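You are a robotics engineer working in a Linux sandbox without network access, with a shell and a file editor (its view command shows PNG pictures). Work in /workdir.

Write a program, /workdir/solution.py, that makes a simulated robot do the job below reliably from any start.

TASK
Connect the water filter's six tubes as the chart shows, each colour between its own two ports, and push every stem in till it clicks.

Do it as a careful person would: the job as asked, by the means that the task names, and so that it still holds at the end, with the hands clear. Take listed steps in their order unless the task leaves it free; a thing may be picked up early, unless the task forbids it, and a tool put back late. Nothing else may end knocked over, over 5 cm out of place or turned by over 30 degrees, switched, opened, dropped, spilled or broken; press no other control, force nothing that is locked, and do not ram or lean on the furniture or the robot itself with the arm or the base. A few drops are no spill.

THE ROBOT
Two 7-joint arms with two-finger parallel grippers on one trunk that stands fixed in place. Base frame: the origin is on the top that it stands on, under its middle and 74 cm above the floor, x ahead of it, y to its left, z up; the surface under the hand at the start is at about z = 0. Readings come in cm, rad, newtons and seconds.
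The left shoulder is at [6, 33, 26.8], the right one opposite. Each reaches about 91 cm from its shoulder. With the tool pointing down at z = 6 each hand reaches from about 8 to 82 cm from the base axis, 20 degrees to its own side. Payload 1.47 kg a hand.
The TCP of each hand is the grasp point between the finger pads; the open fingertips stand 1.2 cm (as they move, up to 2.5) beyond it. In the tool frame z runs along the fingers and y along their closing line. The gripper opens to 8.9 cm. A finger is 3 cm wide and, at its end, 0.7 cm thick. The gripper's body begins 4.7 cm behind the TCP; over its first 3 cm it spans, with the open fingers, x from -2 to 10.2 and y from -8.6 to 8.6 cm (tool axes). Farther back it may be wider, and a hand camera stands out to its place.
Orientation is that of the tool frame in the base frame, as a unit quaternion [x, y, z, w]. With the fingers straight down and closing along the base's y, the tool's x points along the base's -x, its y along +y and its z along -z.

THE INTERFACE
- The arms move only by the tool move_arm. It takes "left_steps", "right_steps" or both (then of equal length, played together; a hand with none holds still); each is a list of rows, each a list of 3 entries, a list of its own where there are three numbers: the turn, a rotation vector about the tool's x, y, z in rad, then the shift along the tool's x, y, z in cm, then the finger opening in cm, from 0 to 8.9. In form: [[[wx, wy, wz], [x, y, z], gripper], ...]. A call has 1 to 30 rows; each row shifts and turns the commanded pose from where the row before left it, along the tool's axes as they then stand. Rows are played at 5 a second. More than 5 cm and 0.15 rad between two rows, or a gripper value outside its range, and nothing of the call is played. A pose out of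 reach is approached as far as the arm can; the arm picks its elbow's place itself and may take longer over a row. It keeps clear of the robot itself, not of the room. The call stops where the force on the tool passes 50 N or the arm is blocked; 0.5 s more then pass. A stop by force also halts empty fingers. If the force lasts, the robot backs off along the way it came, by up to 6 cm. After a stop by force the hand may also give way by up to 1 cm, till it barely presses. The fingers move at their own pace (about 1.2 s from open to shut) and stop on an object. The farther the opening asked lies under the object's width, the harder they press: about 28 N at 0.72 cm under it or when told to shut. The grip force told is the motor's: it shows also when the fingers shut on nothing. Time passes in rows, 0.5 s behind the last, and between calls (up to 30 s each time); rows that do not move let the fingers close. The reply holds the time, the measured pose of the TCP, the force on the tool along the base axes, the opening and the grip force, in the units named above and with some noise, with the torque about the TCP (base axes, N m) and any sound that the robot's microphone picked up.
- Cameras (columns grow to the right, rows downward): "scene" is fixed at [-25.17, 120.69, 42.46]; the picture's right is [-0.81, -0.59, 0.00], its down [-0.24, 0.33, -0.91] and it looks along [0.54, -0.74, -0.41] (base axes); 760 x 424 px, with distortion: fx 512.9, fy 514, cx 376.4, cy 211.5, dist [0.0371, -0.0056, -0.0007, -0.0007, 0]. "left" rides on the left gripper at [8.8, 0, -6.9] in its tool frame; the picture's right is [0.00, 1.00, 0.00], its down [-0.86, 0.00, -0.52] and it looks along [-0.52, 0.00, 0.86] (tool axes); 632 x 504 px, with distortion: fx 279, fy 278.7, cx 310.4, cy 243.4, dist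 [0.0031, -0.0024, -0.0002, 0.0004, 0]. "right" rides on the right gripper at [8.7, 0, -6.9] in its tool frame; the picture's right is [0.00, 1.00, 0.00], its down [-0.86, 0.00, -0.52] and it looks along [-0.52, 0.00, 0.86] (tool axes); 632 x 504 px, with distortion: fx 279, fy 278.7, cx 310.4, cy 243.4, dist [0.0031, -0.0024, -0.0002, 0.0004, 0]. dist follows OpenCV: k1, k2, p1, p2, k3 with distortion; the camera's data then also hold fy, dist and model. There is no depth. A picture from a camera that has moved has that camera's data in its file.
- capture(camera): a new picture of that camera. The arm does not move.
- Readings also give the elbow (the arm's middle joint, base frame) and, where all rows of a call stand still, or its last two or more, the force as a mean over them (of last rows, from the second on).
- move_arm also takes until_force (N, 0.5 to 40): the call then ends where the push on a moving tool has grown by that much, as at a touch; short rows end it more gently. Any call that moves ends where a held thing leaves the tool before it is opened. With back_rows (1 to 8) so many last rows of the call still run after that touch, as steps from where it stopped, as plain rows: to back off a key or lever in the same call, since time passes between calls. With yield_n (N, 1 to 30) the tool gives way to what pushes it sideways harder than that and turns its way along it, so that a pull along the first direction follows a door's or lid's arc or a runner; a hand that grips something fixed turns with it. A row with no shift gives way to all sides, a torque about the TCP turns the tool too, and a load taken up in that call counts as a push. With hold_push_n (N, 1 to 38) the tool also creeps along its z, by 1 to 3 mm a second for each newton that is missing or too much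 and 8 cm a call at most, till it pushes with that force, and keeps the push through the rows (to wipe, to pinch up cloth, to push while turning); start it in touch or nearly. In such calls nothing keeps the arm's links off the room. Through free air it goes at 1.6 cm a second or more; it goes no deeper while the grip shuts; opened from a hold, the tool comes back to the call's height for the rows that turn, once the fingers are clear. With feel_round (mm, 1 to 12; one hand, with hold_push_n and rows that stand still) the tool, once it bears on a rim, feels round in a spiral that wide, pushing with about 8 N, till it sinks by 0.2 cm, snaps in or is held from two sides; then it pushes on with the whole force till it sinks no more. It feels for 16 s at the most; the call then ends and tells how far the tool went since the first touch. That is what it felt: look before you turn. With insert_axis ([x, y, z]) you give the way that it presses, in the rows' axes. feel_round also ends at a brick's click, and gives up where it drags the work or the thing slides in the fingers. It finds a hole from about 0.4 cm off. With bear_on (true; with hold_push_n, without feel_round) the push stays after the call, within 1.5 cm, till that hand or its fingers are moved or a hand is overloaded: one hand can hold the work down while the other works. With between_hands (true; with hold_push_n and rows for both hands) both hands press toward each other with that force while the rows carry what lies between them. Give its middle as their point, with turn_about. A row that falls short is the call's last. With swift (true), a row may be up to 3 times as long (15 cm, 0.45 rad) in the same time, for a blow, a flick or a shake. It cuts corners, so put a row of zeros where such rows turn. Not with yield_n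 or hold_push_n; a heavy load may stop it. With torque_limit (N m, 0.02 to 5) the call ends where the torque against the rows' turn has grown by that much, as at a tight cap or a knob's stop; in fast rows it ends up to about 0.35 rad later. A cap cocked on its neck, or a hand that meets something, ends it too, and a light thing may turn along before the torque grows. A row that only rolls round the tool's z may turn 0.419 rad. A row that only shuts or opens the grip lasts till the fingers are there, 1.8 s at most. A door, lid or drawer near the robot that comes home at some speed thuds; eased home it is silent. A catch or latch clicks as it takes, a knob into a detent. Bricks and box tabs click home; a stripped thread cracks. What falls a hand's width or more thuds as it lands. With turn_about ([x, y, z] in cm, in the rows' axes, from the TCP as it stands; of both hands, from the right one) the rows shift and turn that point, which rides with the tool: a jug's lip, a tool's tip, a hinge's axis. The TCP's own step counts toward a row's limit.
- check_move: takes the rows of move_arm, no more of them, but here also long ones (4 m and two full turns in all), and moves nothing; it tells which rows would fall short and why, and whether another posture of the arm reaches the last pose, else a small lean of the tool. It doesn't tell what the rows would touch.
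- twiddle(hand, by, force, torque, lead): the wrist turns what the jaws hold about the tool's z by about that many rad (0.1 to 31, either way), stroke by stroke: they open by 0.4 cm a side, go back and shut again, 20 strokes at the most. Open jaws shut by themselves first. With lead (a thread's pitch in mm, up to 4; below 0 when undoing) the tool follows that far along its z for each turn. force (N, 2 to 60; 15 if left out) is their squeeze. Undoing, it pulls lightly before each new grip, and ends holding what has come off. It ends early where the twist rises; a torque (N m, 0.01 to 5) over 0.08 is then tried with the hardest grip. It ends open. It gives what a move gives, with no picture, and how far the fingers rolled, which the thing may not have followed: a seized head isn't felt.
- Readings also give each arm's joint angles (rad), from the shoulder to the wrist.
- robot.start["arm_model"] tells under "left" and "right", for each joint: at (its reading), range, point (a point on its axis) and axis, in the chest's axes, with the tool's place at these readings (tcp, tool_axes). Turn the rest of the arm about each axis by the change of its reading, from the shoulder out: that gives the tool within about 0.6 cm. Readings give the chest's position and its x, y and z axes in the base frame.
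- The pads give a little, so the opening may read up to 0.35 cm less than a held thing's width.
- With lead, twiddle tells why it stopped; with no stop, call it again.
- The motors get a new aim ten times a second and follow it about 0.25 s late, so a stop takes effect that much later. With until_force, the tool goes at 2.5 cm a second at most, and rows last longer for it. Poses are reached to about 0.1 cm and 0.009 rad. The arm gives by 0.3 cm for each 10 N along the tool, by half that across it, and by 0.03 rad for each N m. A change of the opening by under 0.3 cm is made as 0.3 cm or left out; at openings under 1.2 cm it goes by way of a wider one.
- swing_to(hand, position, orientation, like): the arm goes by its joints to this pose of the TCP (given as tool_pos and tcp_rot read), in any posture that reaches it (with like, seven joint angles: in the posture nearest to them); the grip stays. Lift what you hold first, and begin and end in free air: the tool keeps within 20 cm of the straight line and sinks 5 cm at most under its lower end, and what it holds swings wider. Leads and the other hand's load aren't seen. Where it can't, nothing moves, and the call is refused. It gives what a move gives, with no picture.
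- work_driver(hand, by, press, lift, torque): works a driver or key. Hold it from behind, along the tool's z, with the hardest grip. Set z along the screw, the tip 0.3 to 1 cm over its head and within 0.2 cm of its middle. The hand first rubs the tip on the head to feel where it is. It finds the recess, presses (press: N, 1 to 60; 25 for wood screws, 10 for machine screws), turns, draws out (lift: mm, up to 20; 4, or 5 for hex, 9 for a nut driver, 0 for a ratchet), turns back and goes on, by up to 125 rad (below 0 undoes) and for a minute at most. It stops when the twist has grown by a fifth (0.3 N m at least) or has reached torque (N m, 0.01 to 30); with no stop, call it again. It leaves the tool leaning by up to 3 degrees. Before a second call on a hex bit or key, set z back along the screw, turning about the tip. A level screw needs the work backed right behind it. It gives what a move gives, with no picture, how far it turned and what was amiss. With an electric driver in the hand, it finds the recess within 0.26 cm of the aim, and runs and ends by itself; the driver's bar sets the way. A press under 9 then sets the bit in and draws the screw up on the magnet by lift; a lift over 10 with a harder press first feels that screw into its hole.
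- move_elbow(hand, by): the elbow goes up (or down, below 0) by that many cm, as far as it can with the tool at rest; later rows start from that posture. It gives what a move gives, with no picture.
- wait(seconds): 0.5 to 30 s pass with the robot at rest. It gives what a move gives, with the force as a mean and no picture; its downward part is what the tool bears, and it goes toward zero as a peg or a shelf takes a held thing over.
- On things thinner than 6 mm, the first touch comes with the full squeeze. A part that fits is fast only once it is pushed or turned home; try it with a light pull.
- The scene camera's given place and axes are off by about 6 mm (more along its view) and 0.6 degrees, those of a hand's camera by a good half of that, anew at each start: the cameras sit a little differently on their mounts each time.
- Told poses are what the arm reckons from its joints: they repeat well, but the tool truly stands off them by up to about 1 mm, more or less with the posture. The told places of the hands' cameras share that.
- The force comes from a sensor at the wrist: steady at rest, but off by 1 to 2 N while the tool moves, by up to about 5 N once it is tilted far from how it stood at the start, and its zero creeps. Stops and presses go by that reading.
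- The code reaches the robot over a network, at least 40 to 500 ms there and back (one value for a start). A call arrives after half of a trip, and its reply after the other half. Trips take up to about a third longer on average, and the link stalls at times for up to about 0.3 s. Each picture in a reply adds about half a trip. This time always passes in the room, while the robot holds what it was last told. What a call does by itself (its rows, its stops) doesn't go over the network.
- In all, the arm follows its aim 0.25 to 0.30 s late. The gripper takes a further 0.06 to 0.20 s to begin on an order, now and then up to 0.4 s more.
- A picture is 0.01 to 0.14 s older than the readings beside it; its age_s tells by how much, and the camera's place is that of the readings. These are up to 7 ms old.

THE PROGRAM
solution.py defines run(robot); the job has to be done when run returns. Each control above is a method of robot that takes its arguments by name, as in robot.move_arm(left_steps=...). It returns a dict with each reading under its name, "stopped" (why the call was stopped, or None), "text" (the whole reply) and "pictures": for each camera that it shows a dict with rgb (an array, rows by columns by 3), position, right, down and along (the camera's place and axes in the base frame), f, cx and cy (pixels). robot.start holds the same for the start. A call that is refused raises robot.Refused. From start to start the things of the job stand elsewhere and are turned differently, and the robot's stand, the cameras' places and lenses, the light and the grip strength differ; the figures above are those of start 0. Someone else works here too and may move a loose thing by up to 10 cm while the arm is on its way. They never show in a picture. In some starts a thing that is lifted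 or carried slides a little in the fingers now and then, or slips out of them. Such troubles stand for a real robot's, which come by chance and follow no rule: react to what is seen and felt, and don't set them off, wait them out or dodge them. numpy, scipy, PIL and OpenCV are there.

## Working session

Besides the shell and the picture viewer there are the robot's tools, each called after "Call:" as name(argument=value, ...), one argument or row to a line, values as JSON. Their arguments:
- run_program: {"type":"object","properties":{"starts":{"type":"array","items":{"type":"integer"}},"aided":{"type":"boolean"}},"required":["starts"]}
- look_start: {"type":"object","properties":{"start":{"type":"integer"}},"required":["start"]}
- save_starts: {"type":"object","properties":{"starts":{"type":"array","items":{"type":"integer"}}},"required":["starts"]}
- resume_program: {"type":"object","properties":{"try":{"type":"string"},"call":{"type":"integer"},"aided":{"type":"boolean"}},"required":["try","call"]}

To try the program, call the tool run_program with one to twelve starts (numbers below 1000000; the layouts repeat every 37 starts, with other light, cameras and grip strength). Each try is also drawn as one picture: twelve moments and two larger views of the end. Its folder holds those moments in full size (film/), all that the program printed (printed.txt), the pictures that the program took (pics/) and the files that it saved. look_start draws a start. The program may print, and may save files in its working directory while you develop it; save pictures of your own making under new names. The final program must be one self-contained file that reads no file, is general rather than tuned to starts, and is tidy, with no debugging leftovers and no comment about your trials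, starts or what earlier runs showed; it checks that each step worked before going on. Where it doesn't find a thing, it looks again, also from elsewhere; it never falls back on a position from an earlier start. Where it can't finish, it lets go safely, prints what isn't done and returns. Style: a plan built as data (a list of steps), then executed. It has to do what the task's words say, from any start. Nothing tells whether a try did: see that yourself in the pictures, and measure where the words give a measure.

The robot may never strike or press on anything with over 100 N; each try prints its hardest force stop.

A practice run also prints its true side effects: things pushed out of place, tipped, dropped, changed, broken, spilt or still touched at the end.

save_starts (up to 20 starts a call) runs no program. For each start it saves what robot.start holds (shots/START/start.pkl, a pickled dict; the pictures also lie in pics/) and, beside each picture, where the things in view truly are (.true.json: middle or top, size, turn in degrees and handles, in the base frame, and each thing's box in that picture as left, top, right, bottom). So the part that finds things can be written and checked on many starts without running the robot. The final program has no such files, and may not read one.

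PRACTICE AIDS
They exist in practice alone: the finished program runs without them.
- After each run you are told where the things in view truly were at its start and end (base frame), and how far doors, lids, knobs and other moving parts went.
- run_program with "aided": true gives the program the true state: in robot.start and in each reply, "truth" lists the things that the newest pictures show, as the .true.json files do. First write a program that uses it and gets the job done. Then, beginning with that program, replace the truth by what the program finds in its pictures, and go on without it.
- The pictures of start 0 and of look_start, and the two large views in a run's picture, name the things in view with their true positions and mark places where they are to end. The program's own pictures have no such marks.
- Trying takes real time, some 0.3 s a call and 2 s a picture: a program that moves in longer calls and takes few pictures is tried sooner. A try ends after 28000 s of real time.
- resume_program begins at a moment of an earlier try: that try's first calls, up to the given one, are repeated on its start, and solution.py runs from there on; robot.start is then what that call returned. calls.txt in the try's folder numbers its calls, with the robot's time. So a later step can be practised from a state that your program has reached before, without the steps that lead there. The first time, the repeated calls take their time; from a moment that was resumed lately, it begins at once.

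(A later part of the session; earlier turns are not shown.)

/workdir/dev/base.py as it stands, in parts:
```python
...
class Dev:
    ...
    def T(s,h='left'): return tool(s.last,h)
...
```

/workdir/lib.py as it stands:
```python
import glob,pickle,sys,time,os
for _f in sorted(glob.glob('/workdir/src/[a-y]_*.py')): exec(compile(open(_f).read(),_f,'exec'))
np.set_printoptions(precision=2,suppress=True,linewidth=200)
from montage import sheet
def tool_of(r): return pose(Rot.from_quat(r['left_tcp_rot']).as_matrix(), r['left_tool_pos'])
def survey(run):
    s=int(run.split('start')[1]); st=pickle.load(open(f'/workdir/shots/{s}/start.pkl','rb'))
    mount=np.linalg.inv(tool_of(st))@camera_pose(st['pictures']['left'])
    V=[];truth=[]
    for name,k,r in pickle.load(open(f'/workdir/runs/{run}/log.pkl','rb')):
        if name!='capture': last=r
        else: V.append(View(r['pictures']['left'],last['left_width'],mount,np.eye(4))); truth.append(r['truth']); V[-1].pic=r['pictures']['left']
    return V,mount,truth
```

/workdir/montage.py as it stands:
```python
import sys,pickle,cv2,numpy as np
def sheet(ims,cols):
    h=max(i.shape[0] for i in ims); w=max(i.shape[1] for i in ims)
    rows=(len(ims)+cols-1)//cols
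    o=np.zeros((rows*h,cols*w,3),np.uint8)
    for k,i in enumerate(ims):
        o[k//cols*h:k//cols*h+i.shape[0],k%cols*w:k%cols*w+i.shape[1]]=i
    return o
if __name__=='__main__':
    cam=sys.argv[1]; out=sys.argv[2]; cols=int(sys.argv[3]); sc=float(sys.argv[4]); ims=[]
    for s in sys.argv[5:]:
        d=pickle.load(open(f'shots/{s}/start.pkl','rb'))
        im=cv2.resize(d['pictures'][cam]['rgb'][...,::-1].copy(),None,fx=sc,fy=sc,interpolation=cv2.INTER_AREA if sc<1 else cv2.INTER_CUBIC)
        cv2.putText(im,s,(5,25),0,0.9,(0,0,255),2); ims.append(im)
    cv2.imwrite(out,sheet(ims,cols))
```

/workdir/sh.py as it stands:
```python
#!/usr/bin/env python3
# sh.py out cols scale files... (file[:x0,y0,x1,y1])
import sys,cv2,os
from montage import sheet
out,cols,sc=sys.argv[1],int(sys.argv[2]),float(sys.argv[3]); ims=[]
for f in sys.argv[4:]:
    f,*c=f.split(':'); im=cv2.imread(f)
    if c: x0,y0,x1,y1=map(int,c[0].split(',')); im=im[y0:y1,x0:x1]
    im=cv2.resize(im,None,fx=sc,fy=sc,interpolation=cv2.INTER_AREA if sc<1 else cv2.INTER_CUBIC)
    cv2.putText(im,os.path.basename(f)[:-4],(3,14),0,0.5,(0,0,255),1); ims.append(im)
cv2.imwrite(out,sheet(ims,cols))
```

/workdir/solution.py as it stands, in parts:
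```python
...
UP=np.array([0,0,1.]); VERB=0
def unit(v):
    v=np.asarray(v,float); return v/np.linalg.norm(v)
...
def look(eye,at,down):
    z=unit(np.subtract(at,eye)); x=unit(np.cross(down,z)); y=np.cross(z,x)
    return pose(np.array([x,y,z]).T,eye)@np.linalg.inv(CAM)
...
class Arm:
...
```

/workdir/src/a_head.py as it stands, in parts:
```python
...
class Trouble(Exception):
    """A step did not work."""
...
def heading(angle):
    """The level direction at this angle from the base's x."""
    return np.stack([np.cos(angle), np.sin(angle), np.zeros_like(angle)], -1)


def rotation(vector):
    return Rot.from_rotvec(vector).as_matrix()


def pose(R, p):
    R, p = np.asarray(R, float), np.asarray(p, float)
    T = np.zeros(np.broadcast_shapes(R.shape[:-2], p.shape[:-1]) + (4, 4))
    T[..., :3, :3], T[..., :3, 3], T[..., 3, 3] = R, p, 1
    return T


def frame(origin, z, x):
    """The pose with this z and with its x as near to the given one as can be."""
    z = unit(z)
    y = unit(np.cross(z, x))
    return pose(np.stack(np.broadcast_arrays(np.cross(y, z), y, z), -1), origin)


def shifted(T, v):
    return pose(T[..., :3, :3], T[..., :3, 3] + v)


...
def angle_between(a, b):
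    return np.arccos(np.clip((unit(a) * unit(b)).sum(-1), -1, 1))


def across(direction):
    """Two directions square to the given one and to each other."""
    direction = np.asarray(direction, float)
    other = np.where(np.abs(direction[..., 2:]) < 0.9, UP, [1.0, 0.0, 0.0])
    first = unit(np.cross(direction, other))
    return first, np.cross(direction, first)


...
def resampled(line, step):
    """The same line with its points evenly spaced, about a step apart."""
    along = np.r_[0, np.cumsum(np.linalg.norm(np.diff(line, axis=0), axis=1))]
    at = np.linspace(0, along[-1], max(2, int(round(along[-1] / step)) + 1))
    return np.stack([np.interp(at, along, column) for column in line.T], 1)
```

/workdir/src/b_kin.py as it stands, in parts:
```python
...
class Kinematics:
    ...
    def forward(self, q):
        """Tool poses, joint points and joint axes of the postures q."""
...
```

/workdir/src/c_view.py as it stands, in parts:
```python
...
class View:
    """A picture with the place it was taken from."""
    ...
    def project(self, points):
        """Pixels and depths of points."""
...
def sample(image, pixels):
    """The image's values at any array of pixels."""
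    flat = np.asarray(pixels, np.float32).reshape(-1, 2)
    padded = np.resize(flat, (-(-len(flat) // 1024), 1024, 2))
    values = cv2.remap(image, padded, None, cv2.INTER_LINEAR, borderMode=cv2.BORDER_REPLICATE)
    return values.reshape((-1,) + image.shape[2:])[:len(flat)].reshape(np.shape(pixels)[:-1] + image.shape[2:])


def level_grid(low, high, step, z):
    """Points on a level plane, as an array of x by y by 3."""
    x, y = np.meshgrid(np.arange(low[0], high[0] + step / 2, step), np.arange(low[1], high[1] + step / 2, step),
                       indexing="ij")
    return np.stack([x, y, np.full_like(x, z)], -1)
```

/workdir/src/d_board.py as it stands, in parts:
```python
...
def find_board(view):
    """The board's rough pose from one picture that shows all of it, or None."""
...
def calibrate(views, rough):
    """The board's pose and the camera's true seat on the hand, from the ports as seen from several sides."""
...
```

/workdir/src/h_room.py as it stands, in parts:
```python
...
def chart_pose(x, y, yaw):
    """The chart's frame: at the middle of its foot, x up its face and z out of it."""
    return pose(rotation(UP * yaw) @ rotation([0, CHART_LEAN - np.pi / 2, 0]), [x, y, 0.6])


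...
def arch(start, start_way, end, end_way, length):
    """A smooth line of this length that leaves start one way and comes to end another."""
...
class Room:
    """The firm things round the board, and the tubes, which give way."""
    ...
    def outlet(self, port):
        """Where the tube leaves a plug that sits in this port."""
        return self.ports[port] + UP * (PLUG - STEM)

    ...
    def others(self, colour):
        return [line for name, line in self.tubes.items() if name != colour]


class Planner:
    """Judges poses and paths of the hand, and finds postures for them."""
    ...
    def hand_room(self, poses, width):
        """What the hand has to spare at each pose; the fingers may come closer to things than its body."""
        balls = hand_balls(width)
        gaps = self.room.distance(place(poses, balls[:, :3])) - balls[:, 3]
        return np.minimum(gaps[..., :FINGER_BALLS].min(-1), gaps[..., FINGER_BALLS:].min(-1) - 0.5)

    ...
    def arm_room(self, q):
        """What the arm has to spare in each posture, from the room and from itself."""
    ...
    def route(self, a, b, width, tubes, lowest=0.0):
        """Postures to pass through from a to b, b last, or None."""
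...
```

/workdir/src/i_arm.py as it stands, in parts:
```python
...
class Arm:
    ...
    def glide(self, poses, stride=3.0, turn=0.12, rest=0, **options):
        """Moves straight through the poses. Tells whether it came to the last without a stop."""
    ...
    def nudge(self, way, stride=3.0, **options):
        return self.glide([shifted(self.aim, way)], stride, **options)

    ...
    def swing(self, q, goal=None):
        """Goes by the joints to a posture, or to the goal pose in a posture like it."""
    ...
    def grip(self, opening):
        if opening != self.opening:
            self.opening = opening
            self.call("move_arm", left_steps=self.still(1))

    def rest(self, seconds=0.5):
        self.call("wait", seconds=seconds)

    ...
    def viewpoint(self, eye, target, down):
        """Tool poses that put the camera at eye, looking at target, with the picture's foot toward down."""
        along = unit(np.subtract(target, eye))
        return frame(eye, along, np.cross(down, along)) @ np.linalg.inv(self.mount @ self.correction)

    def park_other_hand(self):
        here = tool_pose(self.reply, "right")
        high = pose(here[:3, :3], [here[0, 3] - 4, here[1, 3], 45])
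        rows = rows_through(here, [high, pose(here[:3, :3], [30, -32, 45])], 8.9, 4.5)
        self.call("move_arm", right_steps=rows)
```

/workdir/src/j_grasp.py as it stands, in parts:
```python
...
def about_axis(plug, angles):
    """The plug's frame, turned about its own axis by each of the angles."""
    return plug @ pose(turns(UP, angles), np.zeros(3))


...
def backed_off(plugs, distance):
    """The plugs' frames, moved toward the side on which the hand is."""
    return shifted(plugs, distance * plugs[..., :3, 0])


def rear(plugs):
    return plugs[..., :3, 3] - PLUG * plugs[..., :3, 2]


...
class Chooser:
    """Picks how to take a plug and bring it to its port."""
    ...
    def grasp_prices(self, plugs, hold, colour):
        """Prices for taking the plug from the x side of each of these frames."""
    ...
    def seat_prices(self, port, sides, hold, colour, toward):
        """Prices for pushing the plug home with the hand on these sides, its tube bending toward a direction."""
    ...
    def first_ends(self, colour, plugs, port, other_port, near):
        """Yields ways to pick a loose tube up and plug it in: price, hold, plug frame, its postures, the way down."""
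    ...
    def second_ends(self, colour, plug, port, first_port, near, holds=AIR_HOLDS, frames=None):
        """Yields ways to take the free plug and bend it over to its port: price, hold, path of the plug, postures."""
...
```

```bash
cd /workdir && cat > src/k_push.py <<'EOF'
# ---------------------------------------------------------------- putting a held plug into its port

class Search:
    """Where the bore may be, as reckoned for the tip, from how deep the stem got at each touch."""

    def __init__(self, spread):
        xy, z = np.arange(-1.0, 1.01, 0.04), np.arange(-0.6, 0.61, 0.05)
        self.cells = np.stack(np.meshgrid(xy, xy, z, indexing="ij"), -1)
        distance = np.einsum("...i,ij,...j", self.cells, np.linalg.inv(spread), self.cells)
        self.odds = (1 + distance / 5) ** -4

    def best(self):
        chance = ndimage.gaussian_filter(self.odds.sum(2), 2)
        i, j = np.unravel_index(chance.argmax(), chance.shape)
        near = self.odds[max(i - 2, 0):i + 3, max(j - 2, 0):j + 3].sum((0, 1))
        return np.r_[self.cells[i, j, 0, :2], near @ self.cells[0, 0, :, 2] / near.sum()]

    def touched(self, tip):
        """Takes in a touch that ended with the tip here, outside the bore."""
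        miss = np.linalg.norm(self.cells[..., :2] - tip[:2], axis=-1)
        sunk = np.interp(miss, [0.12, 0.32], [0.2, 0.0])
        fits = np.exp(-0.5 * ((self.cells[..., 2] - sunk - tip[2]) / 0.05) ** 2) + 0.01
        self.odds *= fits * np.interp(miss, [0.07, 0.17], [0.03, 1]) * np.interp(miss, [0.95, 1.2], [1, 0.05])
        self.odds = ndimage.gaussian_filter(self.odds / self.odds.sum(), (0.5, 0.5, 0.3))


def feel_for_bore(arm, port, hold, spread):
    """Touches the port lightly, here and there, till the stem sinks in."""
    search, level = Search(spread), arm.aim
    for _ in range(16):
        guess = search.best()
        above = shifted(level, port + guess + 0.35 * UP - (level @ hold)[:3, 3])
        arm.glide([shifted(arm.aim, UP * max(0, above[2, 3] - arm.aim[2, 3])), above], 0.5, rest=1)
        miss = (above - arm.pose)[:3, 3] * [1, 1, 0]
        free = arm.nudge(0.6 * miss - 1.3 * UP, 0.05, until_force=4.5)
        tip = (arm.pose @ hold)[:3, 3] - port
        note("  probe", guess, "->", tip, free, arm.force)
        if free or tip[2] < guess[2] - 0.5:
            return
        search.touched(tip)
    raise Trouble("the bore was not found")


def push_home(arm, port, hold, unloaded):
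    """Pushes the stem on, giving way to forces from the side, till it clicks."""
    arm.sounds, pushing = "", np.zeros(3)
    for _ in range(18):
        aside = np.clip(0.012 * pushing * [1, 1, 0], -0.08, 0.08)
        arm.nudge(aside - 0.22 * UP, 0.12, rest=2)
        pushing = arm.force - unloaded
        depth = port[2] - (arm.pose @ hold)[2, 3]
        note("  push %.2f" % depth, pushing, arm.sounds.strip(), arm.width)
        if "snap" in arm.sounds or "click" in arm.sounds:
            return True
        if pushing[2] > 42 or depth > STEM + 0.9:
            break
    return False
EOF
cat > src/m_job.py <<'EOF'
# ---------------------------------------------------------------- the job's steps

# Eye, target and the heading of the picture's foot, for the views of the board.
BOARD_VIEWS = [((25, 48, 45), (37, 48, 6), 0), ((24, 58, 30), (34, 55, 6), 0), ((32, 50, 30), (31, 60, 6), 70),
               ((32, 62, 30), (31, 50, 6), -70), ((32, 46, 30), (31, 36, 6), -90), ((38, 48, 33), (27, 48, 6), -150),
               ((24, 38, 30), (34, 41, 6), 0)]


class Job:
    def __init__(self, robot):
        self.arm = Arm(robot)
        self.hold = None

    # ---- getting about

    def travel(self, q, goal=None, lowest=0.0, colour=None):
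        """Swings the arm to a posture by a free way."""
        stops = self.planner.route(self.arm.joints, q, self.arm.opening, self.room.others(colour), lowest)
        if stops is None:
            raise Trouble("no free way for the arm")
        for stop in stops:
            if not self.arm.swing(stop, goal if stop is q else None):
                raise Trouble("the arm did not get through")

    # ---- steps

    def make_room(self):
        self.arm.park_other_hand()
        self.arm.grip(0)
        self.arm.nudge(UP * max(0, 38 - self.arm.aim[2, 3]))

    def survey(self):
        views = []
        for eye, target, foot in BOARD_VIEWS:
            self.arm.glide([self.arm.viewpoint(eye, target, heading(np.radians(foot)))], 4.5, 0.14)
            views.append(self.arm.look())
        board, self.arm.correction = calibrate(views, find_board(views[0]))
        self.room = Room(board, self.find_chart(views[0], board))
        self.planner = Planner(self.arm.kinematics, self.room)
        self.chooser = Chooser(self.planner)

    def first_end(self, colour, port, other_port):
        arm = self.arm
        plugs = self.find_loose(colour)
        ways = self.chooser.first_ends(colour, plugs, port, other_port, arm.joints)
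        if not ways:
            raise Trouble("no way to take it")
        price, hold, plug, postures, down, down_postures = ways[0]
        note("first", colour, port, price, hold, plug, down[-1] @ hold, postures[1], down_postures[-1])
        self.take(colour, plug, hold, postures[0], 0.0)
        self.lift(colour)
        self.travel(down_postures[0], down[0], lowest=28, colour=colour)
        for q, tool in zip(down_postures[1:-1], down[1:-1]):
            if not arm.swing(q, tool):
                raise Trouble("the arm did not get through")
        self.insert(colour, port)

    def second_end(self, colour, port, first_port):
        arm = self.arm
        plug = self.find_free(colour, first_port)
        way = next(self.chooser.second_ends(colour, plug, port, first_port, arm.joints), None)
        if way is None:
            raise Trouble("no way to take it")
        price, hold, path, postures, twist = way
        note("second", colour, port, price, hold, path[1], path[-1], twist, postures[1], postures[-1])
        self.take(colour, path[1], hold, postures[0], 0.0)
        for q, plug in zip(postures[2:-1], path[2:-1]):
            if not arm.swing(q, plug @ np.linalg.inv(hold)):
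                raise Trouble("the arm did not get through")
            self.watch(colour)
        self.insert(colour, port)
        self.room.tubes[colour] = arch(self.room.outlet(first_port), UP, self.room.outlet(port), -UP, LENGTHS[colour])

    # ---- their parts

    def take(self, colour, plug, hold, posture, lowest):
        arm, from_plug = self.arm, np.linalg.inv(hold)
        self.travel(posture, backed_off(plug, 6) @ from_plug)
        arm.grip(AJAR)
        plug = self.look_closer(colour, plug)
        arm.glide([backed_off(plug, 6) @ from_plug, backed_off(plug, 2) @ from_plug], 2.0)
        if not arm.glide([plug @ from_plug], 0.4, until_force=8):
            raise Trouble("the fingers met something")
        arm.grip(0)
        if abs(arm.width - SHUT) > 0.2:
            raise Trouble("the fingers did not get the plug")
        self.hold = hold
        self.watch(colour)

    def lift(self, colour):
        self.arm.nudge(UP * 30, 2.0)
        self.watch(colour)

    def insert(self, colour, name):
        arm, port = self.arm, self.room.ports[name]
        arm.rest(1.0)
        unloaded = arm.force
        self.watch(colour, True)
        side = (arm.aim @ self.hold)[:3, 0]
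        feel_for_bore(arm, port, self.hold, 0.08 ** 2 * np.eye(3) + 0.15 ** 2 * np.outer(side, side))
        if not push_home(arm, port, self.hold, unloaded):
            raise Trouble("no click")
        arm.glide([shifted(arm.aim, UP * 0.03 * max(0, (arm.force - unloaded)[2] - 2))], 0.3)
        arm.grip(AJAR)
        arm.nudge(3 * side + 2 * UP, 1.0)
        arm.nudge(3 * side + 3 * UP, 2.0)
        self.room.filled.add(name)
        self.hold = None
        self.watch(colour, True)
EOF
cat > dev/aid.py <<'EOF'

import pickle, time, traceback, os
np.set_printoptions(precision=2, suppress=True, linewidth=220)
def az(v): return int(round(np.degrees(np.arctan2(v[1], v[0]))))
def show(a):
    if isinstance(a, np.ndarray) and a.shape == (4, 4):
        return '<%s z az%d pol%d x az%d>' % (np.round(a[:3, 3], 2), az(a[:3, 2]), np.degrees(angle_between(a[:3, 2], UP)), az(a[:3, 0]))
    if isinstance(a, (float, np.floating)): return '%.2f' % a
    return str(a)
def note(*a): print(*[show(x) for x in a])
class Spy:
    def __init__(s, robot, first=0):
        s.robot, s.start, s.Refused, s.n, s.log, s.truth = robot, robot.start, robot.Refused, first, [], {}
        s.take(robot.start)
    def take(s, r):
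        new = {}
        for t in r.get('truth') or []: new.setdefault(t['name'], []).append(t)
        s.truth = new
    def __getattr__(s, name):
        def call(**k):
            s.n += 1
            try: r = getattr(s.robot, name)(**k)
            except s.Refused as e:
                print('REFUSED', s.n, name, e); raise
            s.take(r); s.log.append((s.n, name, k, {a: b for a, b in r.items() if a != 'pictures'}, {c: {a: b for a, b in p.items() if a != 'rgb'} for c, p in (r.get('pictures') or {}).items()}))
            if r.get('stopped') and 'until_force' not in k: print('STOPPED', s.n, name, r['stopped'])
            if r.get('heard'): print('HEARD', s.n, r['heard'])
            return r
        return call
def true_plugs(truth, colour):
    out = []
    if colour + ' tube' not in truth: return out
    ends = np.array(truth[colour + ' tube'][0]['corners'])
    for p in truth.get(colour + ' stem plug', []):
        c = np.array(p['centre']); e = ends[np.argmin(np.abs(np.linalg.norm(ends - c, axis=1) - 2))]; d = unit(c - e)
        t, y = np.radians(p['tilt']), np.radians(p['yaw'] - 90)
        cands = [np.sin(t) * heading(np.array(y)) * a + np.cos(t) * UP * b for a in (1, -1) for b in (1, -1)]
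        best = min(cands, key=lambda v: angle_between(v, d))
        if angle_between(best, d) < np.radians(5): d = best
        out.append(frame(c + 2.2 * d, d, across(d)[0]))
    return out
class Aided(Job):
    def peek(s):
        s.arm.robot.capture(camera='scene'); return s.arm.robot.truth
    def find_chart(s, view, board): return chart_pose(45.1, 44.8, 0)
    def find_loose(s, colour):
        truth = s.peek()
        for c in LENGTHS:
            P = true_plugs(truth, c)
            if len(P) == 2 and max(p[2, 3] for p in P) < 3.5 and min(p[2,3] for p in P) < 2:
                a, b = P
                s.room.tubes[c] = resampled(np.array([a[:3, 3], rear(a), rear(b), b[:3, 3]]), 0.5)
        return true_plugs(truth, colour)
    def find_free(s, colour, port):
        s.arm.rest(15)
        P = true_plugs(s.peek(), colour); o = s.room.outlet(port)
        p = max(P, key=lambda p: np.linalg.norm(p[:3, 3] - s.room.ports[port]))
        s.room.tubes[colour] = np.r_[arch(o, UP, rear(p), p[:3, 2], LENGTHS[colour]), np.linspace(rear(p), p[:3, 3], 8)]
        return p
    def look_closer(s, colour, plug):
        P = true_plugs(s.peek(), colour); p = min(P, key=lambda p: np.linalg.norm(p[:3, 3] - plug[:3, 3]))
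        return frame(p[:3, 3], p[:3, 2], plug[:3, 0])
    def watch(s, colour, picture=False):
        if picture: s.arm.robot.capture(camera='left')
        P = true_plugs(s.peek(), colour)
        if s.hold is None or not P: note('  plugs', *P); return
        want = s.arm.pose @ s.hold; p = min(P, key=lambda p: np.linalg.norm(p[:3, 3] - want[:3, 3]))
        note('  in hand', s.arm.robot.n, 'tip', (p[:3, 3] - want[:3, 3]) @ want[:3, :3], 'ang', np.degrees(p[:3, 2] @ want[:3, :2]), 'F', s.arm.force, np.array(s.arm.reply['left_moment']), 'w', s.arm.width, 'q', s.arm.joints, 't', s.arm.reply['clock'])
def execute(robot, plan, cls, state=None):
    spy = Spy(robot)
    if state:
        job, spy.n = pickle.load(open(state, 'rb')); job.arm.robot = spy
    else: job = cls(spy)
    try:
        for step, *args in plan:
            t = time.time(); print('==', step, *args, 'at call', spy.n)
            getattr(job, step)(*args)
            job.arm.robot = None; reply = job.arm.reply; job.arm.reply = {a: b for a, b in reply.items() if a != 'pictures'}
            pickle.dump((job, spy.n), open('state%d.pkl' % spy.n, 'wb')); job.arm.robot = spy
            print('   took %.0f s' % (time.time() - t))
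    except Exception:
        traceback.print_exc(file=__import__('sys').stdout)
    finally:
        pickle.dump(spy.log, open('log.pkl', 'wb'))
EOF
cat > dev/r1.py <<'EOF'
def run(robot):
    execute(robot, [('make_room',), ('survey',), ('first_end','yellow','carbon in','sediment out'), ('second_end','yellow','sediment out','carbon in')], Aided)
EOF
cat > mk.sh <<'EOF'
#!/bin/bash
cd /workdir; cat src/[a-y]_*.py dev/aid.py "$@" > solution.py; python3 -c "import ast;ast.parse(open('/workdir/solution.py').read())"
EOF
chmod +x mk.sh; ./mk.sh dev/r1.py
```

```text
(no output)
```

Call:
run_program(
  starts=[0],
  aided=true,
)

```text
start 0: the program ran to its end; ended at 7 s after 3 calls; force stops 0; side effects: none; picture: runs/011_start0/film.png
truly, at the start (base frame, cm): red tube middle [19.7, 83.1, 0.4]; red stem plug middle [7.2, 85.2, 0.7], turned 80.0 degrees; red stem plug middle [32.3, 81.0, 0.7], turned 80.0 degrees; yellow tube middle [31.5, 7.1, 0.5]; yellow stem plug middle [20.8, 7.0, 0.7], turned 90.0 degrees; yellow stem plug middle [42.2, 7.1, 0.7], turned 90.0 degrees; green tube middle [30.4, 84.6, 0.5]; green stem plug middle [19.8, 84.1, 0.7], turned 93.0 degrees; green stem plug middle [41.1, 85.2, 0.7], turned 93.0 degrees; blue tube middle [39.8, 19.1, 0.4]; blue stem plug middle [25.1, 18.5, 0.7], turned 92.0 degrees; blue stem plug middle [54.4, 19.6, 0.7], turned 92.0 degrees; black tube middle [32.7, 77.4, 0.4]; black stem plug middle [18.3, 80.4, 0.7], turned 79.0 degrees; black stem plug middle [47.1, 74.5, 0.7], turned 79.0 degrees; white tube middle [22.5, 15.8, 0.4]
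truly, at the end (base frame, cm): red tube middle [19.7, 83.1, 0.4]; red stem plug middle [7.2, 85.2, 0.7], turned 80.0 degrees; red stem plug middle [32.3, 81.0, 0.7], turned 80.0 degrees; yellow tube middle [31.5, 7.1, 0.5]; yellow stem plug middle [20.8, 7.0, 0.7], turned 90.0 degrees; yellow stem plug middle [42.2, 7.1, 0.7], turned 90.0 degrees; green tube middle [30.4, 84.6, 0.5]; green stem plug middle [19.8, 84.1, 0.7], turned 93.0 degrees; green stem plug middle [41.1, 85.2, 0.7], turned 93.0 degrees; blue tube middle [39.8, 19.1, 0.4]; blue stem plug middle [25.1, 18.5, 0.7], turned 92.0 degrees; blue stem plug middle [54.4, 19.6, 0.7], turned 92.0 degrees; black tube middle [32.7, 77.4, 0.4]; black stem plug middle [18.3, 80.4, 0.7], turned 79.0 degrees; black stem plug middle [47.1, 74.5, 0.7], turned 79.0 degrees; white tube middle [22.5, 15.8, 0.4]
== make_room at call 0
Traceback (most recent call last):
  File "solution.py", line 1055, in execute
    pickle.dump((job, spy.n), open('state%d.pkl' % spy.n, 'wb')); job.arm.robot = spy
    ~~~~~~~~~~~^^^^^^^^^^^^^^^^^^^^^^^^^^^^^^^^^^^^^^^^^^^^^^^^^
_pickle.PicklingError: Can't pickle <class '<run_path>.Aided'>: import of module '<run_path>' failed
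```

```bash
cd /workdir && python3 - <<'EOF'
s=open('dev/aid.py').read()
s=s.replace("def execute(","""class Pk(pickle.Pickler):
    def persistent_id(s, o): return o.__name__ if isinstance(o, type) and globals().get(o.__name__) is o and o.__module__ == Job.__module__ else None
class Upk(pickle.Unpickler):
    def persistent_load(s, n): return globals()[n]
def execute(""")
s=s.replace("job, spy.n = pickle.load(open(state, 'rb')); job.arm.robot = spy","job, spy.n = Upk(open(state, 'rb')).load(); job.arm.robot = spy; job.__class__ = cls")
s=s.replace("pickle.dump((job, spy.n), open('state%d.pkl' % spy.n, 'wb'));","Pk(open('state%d.pkl' % spy.n, 'wb')).dump((job, spy.n));")
open('dev/aid.py','w').write(s)
EOF
./mk.sh dev/r1.py
```

```text
(no output)
```

Call:
run_program(
  starts=[0],
  aided=true,
)

```text
start 0: the program ran to its end; ended at 39 s after 25 calls; force stops 0; side effects: none; picture: runs/012_start0/film.png
truly, at the start (base frame, cm): red tube middle [19.7, 83.1, 0.4]; red stem plug middle [7.2, 85.2, 0.7], turned 80.0 degrees; red stem plug middle [32.3, 81.0, 0.7], turned 80.0 degrees; yellow tube middle [31.5, 7.1, 0.5]; yellow stem plug middle [20.8, 7.0, 0.7], turned 90.0 degrees; yellow stem plug middle [42.2, 7.1, 0.7], turned 90.0 degrees; green tube middle [30.4, 84.6, 0.5]; green stem plug middle [19.8, 84.1, 0.7], turned 93.0 degrees; green stem plug middle [41.1, 85.2, 0.7], turned 93.0 degrees; blue tube middle [39.8, 19.1, 0.4]; blue stem plug middle [25.1, 18.5, 0.7], turned 92.0 degrees; blue stem plug middle [54.4, 19.6, 0.7], turned 92.0 degrees; black tube middle [32.7, 77.4, 0.4]; black stem plug middle [18.3, 80.4, 0.7], turned 79.0 degrees; black stem plug middle [47.1, 74.5, 0.7], turned 79.0 degrees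; white tube middle [22.5, 15.8, 0.4]
truly, at the end (base frame, cm): red tube middle [19.7, 83.1, 0.4]; red stem plug middle [7.2, 85.2, 0.7], turned 80.0 degrees; red stem plug middle [32.3, 81.0, 0.7], turned 80.0 degrees; yellow tube middle [31.5, 7.1, 0.5]; yellow stem plug middle [20.8, 7.0, 0.7], turned 90.0 degrees; yellow stem plug middle [42.2, 7.1, 0.7], turned 90.0 degrees; green tube middle [30.4, 84.6, 0.5]; green stem plug middle [19.8, 84.1, 0.7], turned 93.0 degrees; green stem plug middle [41.1, 85.2, 0.7], turned 93.0 degrees; blue tube middle [39.8, 19.1, 0.4]; blue stem plug middle [25.1, 18.5, 0.7], turned 92.0 degrees; blue stem plug middle [54.4, 19.6, 0.7], turned 92.0 degrees; black tube middle [32.7, 77.4, 0.4]; black stem plug middle [18.3, 80.4, 0.7], turned 79.0 degrees; black stem plug middle [47.1, 74.5, 0.7], turned 79.0 degrees; white tube middle [22.5, 15.8, 0.4]
== make_room at call 0
   took 15 s
== survey at call 3
   took 71 s
== first_end yellow carbon in sediment out at call 24
Traceback (most recent call last):
  File "solution.py", line 1057, in execute
    getattr(job, step)(*args)
    ~~~~~~~~~~~~~~~~~~^^^^^^^
  File "solution.py", line 914, in first_end
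    raise Trouble("no way to take it")
<run_path>.Trouble: no way to take it
```

```bash
cd /workdir && cat >> lib.py <<'EOF'
exec(open('/workdir/dev/aid.py').read().split('class Spy')[0])
def az(v): return int(round(np.degrees(np.arctan2(v[1],v[0]))))
def lean(h): return int(round(np.degrees(np.arctan2(h[0,2],h[2,2]))))
_src=open('/workdir/dev/aid.py').read(); exec(_src[_src.index('class Spy'):])
def state(path): return Upk(open(path,'rb')).load()[0]
def log(run): return pickle.load(open(f'/workdir/runs/{run}/log.pkl','rb'))
EOF
cat > t8.py <<'EOF'
from lib import *
L=log('012_start0'); truth={}
for t in L[-1][3]['truth']: truth.setdefault(t['name'],[]).append(t)
print({k:len(v) for k,v in truth.items()})
job=state('runs/012_start0/state24.pkl'); C=job.chooser
print(job.room.board[:3,3], job.arm.correction[:3,3])
P=true_plugs(truth,'yellow'); note(*P)
sides=np.radians(np.arange(0,360,15))
for hold,price in LOW_HOLDS:
    print(lean(hold), C.seat_prices('carbon in',sides,hold,'yellow',np.array([0,1,0.])))
    for p in P:
        fr=about_axis(frame(p[:3,3],p[:3,2],UP),np.radians([0,15])); print('   ',C.grasp_prices(fr,hold,'yellow'), job.planner.hand_room(fr@np.linalg.inv(hold),AJAR))
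EOF
python3 t8.py
```

```text
{'red tube': 1, 'red stem plug': 2, 'yellow tube': 1, 'yellow stem plug': 2, 'green tube': 1, 'green stem plug': 2, 'blue tube': 1, 'blue stem plug': 2, 'black tube': 1, 'black stem plug': 2, 'white tube': 1}
[31.08 48.01  0.04] [ 0.17  0.62 -0.22]
<[18.6  7.   0.7] z az180 pol90 x az90> <[44.4  7.1  0.7] z az0 pol90 x az-90>
35 [ inf  inf  inf  inf  inf 7.11  inf  inf  inf  inf  inf  inf  inf  inf  inf  inf  inf  inf  inf 0.52  inf  inf  inf  inf]
    [inf inf] [-2.78 -1.31]
    [inf inf] [-2.68 -3.76]
35 [ inf  inf  inf  inf  inf 6.58 7.   7.9   inf  inf  inf  inf 3.72  inf  inf  inf  inf 1.3  0.   0.02  inf  inf  inf  inf]
    [inf inf] [-2.78 -1.31]
    [inf inf] [-2.68 -3.76]
28 [ inf  inf  inf  inf 7.32 7.28 9.87  inf  inf  inf  inf  inf  inf  inf  inf  inf  inf  inf 2.83 0.7   inf  inf  inf  inf]
    [inf inf] [-2.78 -1.48]
    [inf inf] [-2.68 -3.58]
28 [ inf  inf  inf  inf 5.56 6.58 7.   7.41  inf  inf  inf  inf  inf  inf  inf  inf  inf 0.82 0.   0.02 2.46  inf  inf  inf]
    [inf inf] [-2.78 -1.48]
    [inf inf] [-2.68 -3.58]
45 [inf inf inf inf inf 8.9 inf inf inf inf inf inf inf inf inf inf inf inf inf 2.3 inf inf inf inf]
    [inf inf] [-2.78 -1.09]
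    [inf inf] [-2.68 -3.97]
45 [ inf  inf  inf  inf  inf 6.58 7.45  inf  inf  inf  inf  inf  inf  inf  inf  inf  inf  inf  inf 0.02  inf  inf  inf  inf]
    [inf inf] [-2.78 -1.09]
    [inf inf] [-2.68 -3.97]
```

```bash
cd /workdir && cat > t9.py <<'EOF'
from lib import *
import json
ims=[]; ys=[]
for s in range(37):
    st=pickle.load(open(f'shots/{s}/start.pkl','rb')); th={}
    for c in ('right','scene','left'):
        for t in json.load(open(glob.glob(f'shots/{s}/pics/*{c}.true.json')[0]))['things']: th[(t['name'],tuple(t['centre']))]=t
    P=[t for t in th.values() if 'plug' in t['name'] and t['centre'][1]<40]
    print(s,' '.join('%s(%.0f,%.0f)'%(t['name'][0],*t['centre'][:2]) for t in sorted(P,key=lambda t:t['name'])))
    if s<12:
        v=View(st['pictures']['right'],8.9,np.eye(4),np.eye(4)); g=level_grid((10,-15),(60,25),0.12,0.0)
        ims.append(np.ascontiguousarray(sample(v.rgb,v.project(g)[0])[...,::-1].astype(np.uint8)))
        cv2.line(ims[-1],(125,0),(125,500),(0,0,255),1)
cv2.imwrite('v/a.png',sheet(ims,6))
EOF
python3 t9.py
```

```text
0 b(25,18) b(54,20) y(21,7) y(42,7)
1 b(21,19) b(50,20) w(22,14) y(30,9)
2 b(14,21) b(43,20) w(8,11) y(33,8)
3 b(24,19) b(53,18) w(29,13) y(31,17)
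4 b(17,19) b(46,19) y(27,10) y(48,12)
5 b(24,19) b(54,22) w(44,12) y(35,9)
6 b(38,18) w(28,16) y(16,8) y(37,8)
7 b(27,20) b(56,24) y(28,9) y(49,5)
8 b(27,20) b(56,18) w(24,7) y(32,14)
9 b(24,20) b(53,22) y(29,8) y(50,8)
10 b(41,20) w(32,16) y(27,6) y(48,11)
11 b(30,19) b(60,22) w(27,14) y(31,8)
12 b(23,19) b(52,22) y(26,17) y(46,10)
13 b(31,18) b(60,14) w(16,13) y(31,11)
14 b(23,19) b(53,15) y(27,11) y(48,7)
15 b(40,20) w(19,16) y(30,11) y(51,7)
16 b(28,11) b(54,25) w(38,17) y(34,9)
17 b(14,20) b(42,14) y(25,10) y(46,6)
18 b(14,22) b(44,20) w(28,15) y(37,9)
19 b(15,20) b(44,19) y(18,7) y(39,10)
20 b(14,20) b(44,20) w(38,15) y(34,6)
21 b(24,20) b(54,20) y(25,6) y(46,9)
22 b(20,20) b(49,22) w(31,13) y(37,10)
23 b(22,18) b(51,21) y(28,11) y(48,3)
24 b(31,20) b(60,19) w(31,14) y(36,9)
25 b(32,20) b(62,22) w(16,20) y(33,10)
26 b(20,22) b(46,7) y(28,8) y(49,4)
27 b(20,20) b(49,19) w(24,16) y(41,11)
28 b(24,20) b(54,20) y(20,9) y(41,9)
29 b(40,20) w(27,16) y(23,6) y(44,11)
30 b(22,19) b(51,15) w(20,13) y(37,6)
31 b(27,21) b(57,21) y(20,7) y(42,8)
32 b(23,18) b(53,18) w(21,12) y(34,8)
33 b(16,19) b(46,20) w(35,15) y(43,9)
34 b(15,19) b(44,21) w(23,17) y(35,10)
35 b(26,20) b(55,14) w(23,16) y(34,6)
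36 b(16,19) b(46,19) w(20,15) y(29,9)
```

View /workdir/v/a.png

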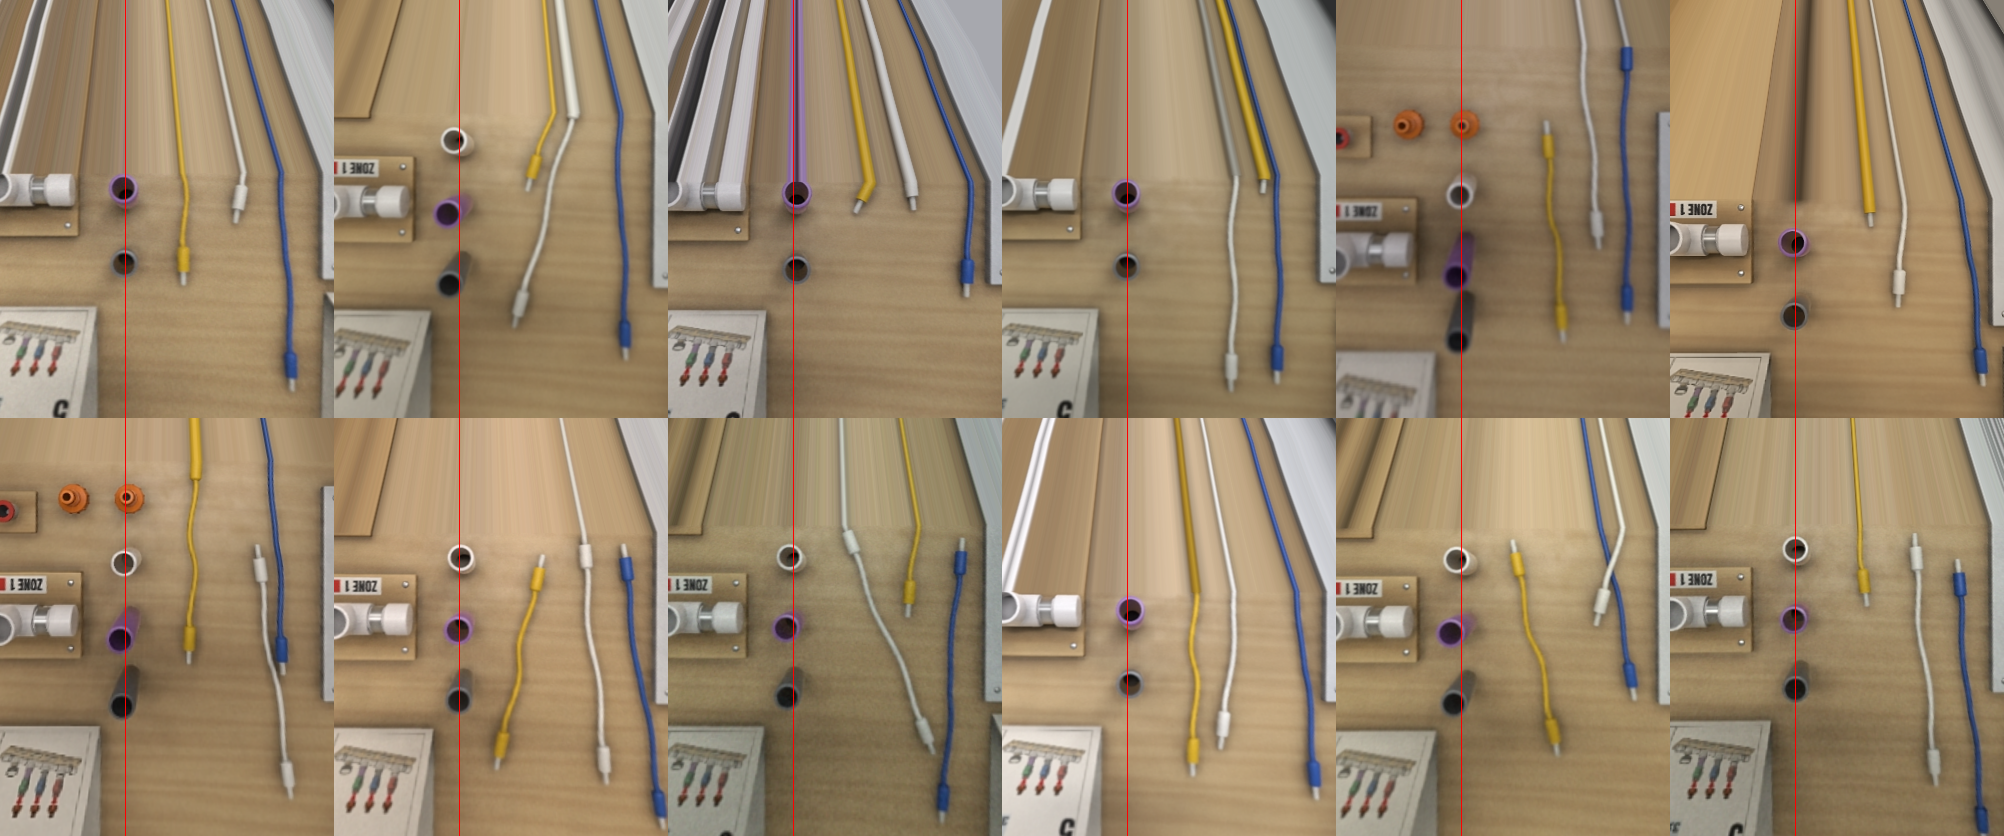

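```bash
cd /workdir && cat > dev/r2.py <<'EOF'
class Exp(Aided):
    def skew(s, colour, angles):
        arm=s.arm; hold=LOW_HOLDS[1][0]
        for a in angles:
            P=s.find_loose(colour); p=max(P,key=lambda p:p[0,3]); p=frame(p[:3,3],p[:3,2],UP)
            c=shifted(p,-3.6*p[:3,2]); g=c@pose(rotation([np.radians(a),0,0]),[0,0,0])@pose(np.eye(3),[0,0,3.6])
            tools=np.stack([backed_off(g,6),g])@np.linalg.inv(hold)
            q,pr=s.planner.postures(tools[None],arm.joints,1)
            s.travel(q[0,0],tools[0]); arm.grip(3.0); arm.glide([backed_off(g,1.5)@np.linalg.inv(hold)]); print('down',arm.glide([tools[1]],0.4,until_force=8))
            arm.grip(0); s.hold=hold; print('skew',a); s.watch(colour); arm.rest(2); s.watch(colour); arm.nudge(UP*2); s.watch(colour); arm.nudge(-UP*1.9); arm.grip(3.0); arm.nudge(UP*6); s.hold=None
def run(robot):
    execute(robot, [('skew','black',[15,-25,35])], Exp, '/workdir/runs/012_start0/state24.pkl')
EOF
./mk.sh dev/r2.py; tail -3 runs/012_start0/calls.txt | cut -c1-150
```

```text
23 36.5 s wait
24 36.6 s capture
25 38.9 s capture
```

Call:
resume_program(
  try="012_start0",
  call=24,
  aided=true,
)

```text
start 0: the program ran to its end; ended at 37 s after 1 calls; force stops 0; side effects: none; picture: runs/013_start0/film.png
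truly, at the start (base frame, cm): red tube middle [19.7, 83.1, 0.4]; red stem plug middle [7.2, 85.2, 0.7], turned 80.0 degrees; red stem plug middle [32.3, 81.0, 0.7], turned 80.0 degrees; yellow tube middle [31.5, 7.1, 0.5]; yellow stem plug middle [20.8, 7.0, 0.7], turned 90.0 degrees; yellow stem plug middle [42.2, 7.1, 0.7], turned 90.0 degrees; green tube middle [30.4, 84.6, 0.5]; green stem plug middle [19.8, 84.1, 0.7], turned 93.0 degrees; green stem plug middle [41.1, 85.2, 0.7], turned 93.0 degrees; blue tube middle [39.8, 19.1, 0.4]; blue stem plug middle [25.1, 18.5, 0.7], turned 92.0 degrees; blue stem plug middle [54.4, 19.6, 0.7], turned 92.0 degrees; black tube middle [32.7, 77.4, 0.4]; black stem plug middle [18.3, 80.4, 0.7], turned 79.0 degrees; black stem plug middle [47.1, 74.5, 0.7], turned 79.0 degrees; white tube middle [22.5, 15.8, 0.4]
truly, at the end (base frame, cm): red tube middle [19.7, 83.1, 0.4]; red stem plug middle [7.2, 85.2, 0.7], turned 80.0 degrees; red stem plug middle [32.3, 81.0, 0.7], turned 80.0 degrees; yellow tube middle [31.5, 7.1, 0.5]; yellow stem plug middle [20.8, 7.0, 0.7], turned 90.0 degrees; yellow stem plug middle [42.2, 7.1, 0.7], turned 90.0 degrees; green tube middle [30.4, 84.6, 0.5]; green stem plug middle [19.8, 84.1, 0.7], turned 93.0 degrees; green stem plug middle [41.1, 85.2, 0.7], turned 93.0 degrees; blue tube middle [39.8, 19.1, 0.4]; blue stem plug middle [25.1, 18.5, 0.7], turned 92.0 degrees; blue stem plug middle [54.4, 19.6, 0.7], turned 92.0 degrees; black tube middle [32.7, 77.4, 0.4]; black stem plug middle [18.3, 80.4, 0.7], turned 79.0 degrees; black stem plug middle [47.1, 74.5, 0.7], turned 79.0 degrees; white tube middle [22.5, 15.8, 0.4]
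== skew black [15, -25, 35] at call 24
Traceback (most recent call last):
  File "solution.py", line 1057, in execute
    getattr(job, step)(*args)
    ~~~~~~~~~~~~~~~~~~^^^^^^^
  File "solution.py", line 1073, in skew
    s.travel(q[0,0],tools[0]); arm.grip(3.0); arm.glide([backed_off(g,1.5)@np.linalg.inv(hold)]); print('down',arm.glide([tools[1]],0.4,until_force=8))
    ~~~~~~~~^^^^^^^^^^^^^^^^^
  File "solution.py", line 887, in travel
    raise Trouble("no free way for the arm")
<run_path>.Trouble: no free way for the arm
```

```bash
cd /workdir && cat > t8.py <<'EOF'
from lib import *
L=log('012_start0'); truth={}
for t in L[-1][3]['truth']: truth.setdefault(t['name'],[]).append(t)
job=state('runs/012_start0/state24.pkl'); P=job.planner; hold=LOW_HOLDS[1][0]
p=max(true_plugs(truth,'black'),key=lambda p:p[0,3]); g=frame(p[:3,3],p[:3,2],UP)
tools=np.stack([backed_off(g,6),g])@np.linalg.inv(hold); note(*tools)
q,pr=P.postures(tools[None],job.arm.joints,1); print(q,pr,job.arm.joints); print(P.hand_room(tools,0),P.arm_room(q[0]))
qq=np.linspace(job.arm.joints,q[0,0],12); T=P.kinematics.forward(qq)[0]; print(P.hand_room(T,0),P.arm_room(qq), T[:,2,3])
print(P.kinematics.low,P.kinematics.high)
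EOF
python3 t8.py
```

```text
<[44.69 74.97  8.79] z az-11 pol125 x az-11> <[44.69 74.97  2.79] z az-11 pol125 x az-11>
[[[-1.23  0.49  0.16  2.02  1.32  0.87 -2.33]
  [-1.24  0.64  0.18  1.97  1.38  0.82 -2.46]]] [0.28] [-1.47 -1.31  0.95  2.52  0.72  1.67  2.15]
[4.83 0.15] [14.46  9.74]
[12.28 14.43 15.23 14.06 12.59 11.12  9.71  8.16  6.41  4.67  5.18  4.83] [-8.52 -8.62 -5.67 -2.06  2.1   6.65 11.46 16.4  21.31 23.71 19.18 14.46] [21.89 23.98 26.41 28.85 30.88 32.08 32.07 30.55 27.39 22.57 16.27  8.79]
[-3.05 -2.02 -3.05 -0.05 -3.05 -1.66 -3.05] [3.05 2.06 3.05 3.16 3.05 3.11 3.05]
```

```bash
cd /workdir && ls runs/012_start0/film | head -20; python3 sh.py v/a.png 2 1.2 runs/012_start0/pics/025_scene.png runs/010_start1/pics/039_left.png
```

```text
00_0s.png
01_6s.png
02_6s.png
03_11s.png
04_17s.png
05_23s.png
06_23s.png
07_30s.png
08_35s.png
09_39s.png
10_39s.png
11_39s.png[ WARN:0@0.011] global loadsave.cpp:275 findDecoder imread_('runs/012_start0/pics/025_scene.png'): can't open/read file: check file path/integrity
Traceback (most recent call last):
  File "/workdir/sh.py", line 9, in <module>
    im=cv2.resize(im,None,fx=sc,fy=sc,interpolation=cv2.INTER_AREA if sc<1 else cv2.INTER_CUBIC)
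cv2.error: OpenCV(4.12.0) /io/opencv/modules/imgproc/src/resize.cpp:4208: error: (-215:Assertion failed) !ssize.empty() in function 'resize'
```

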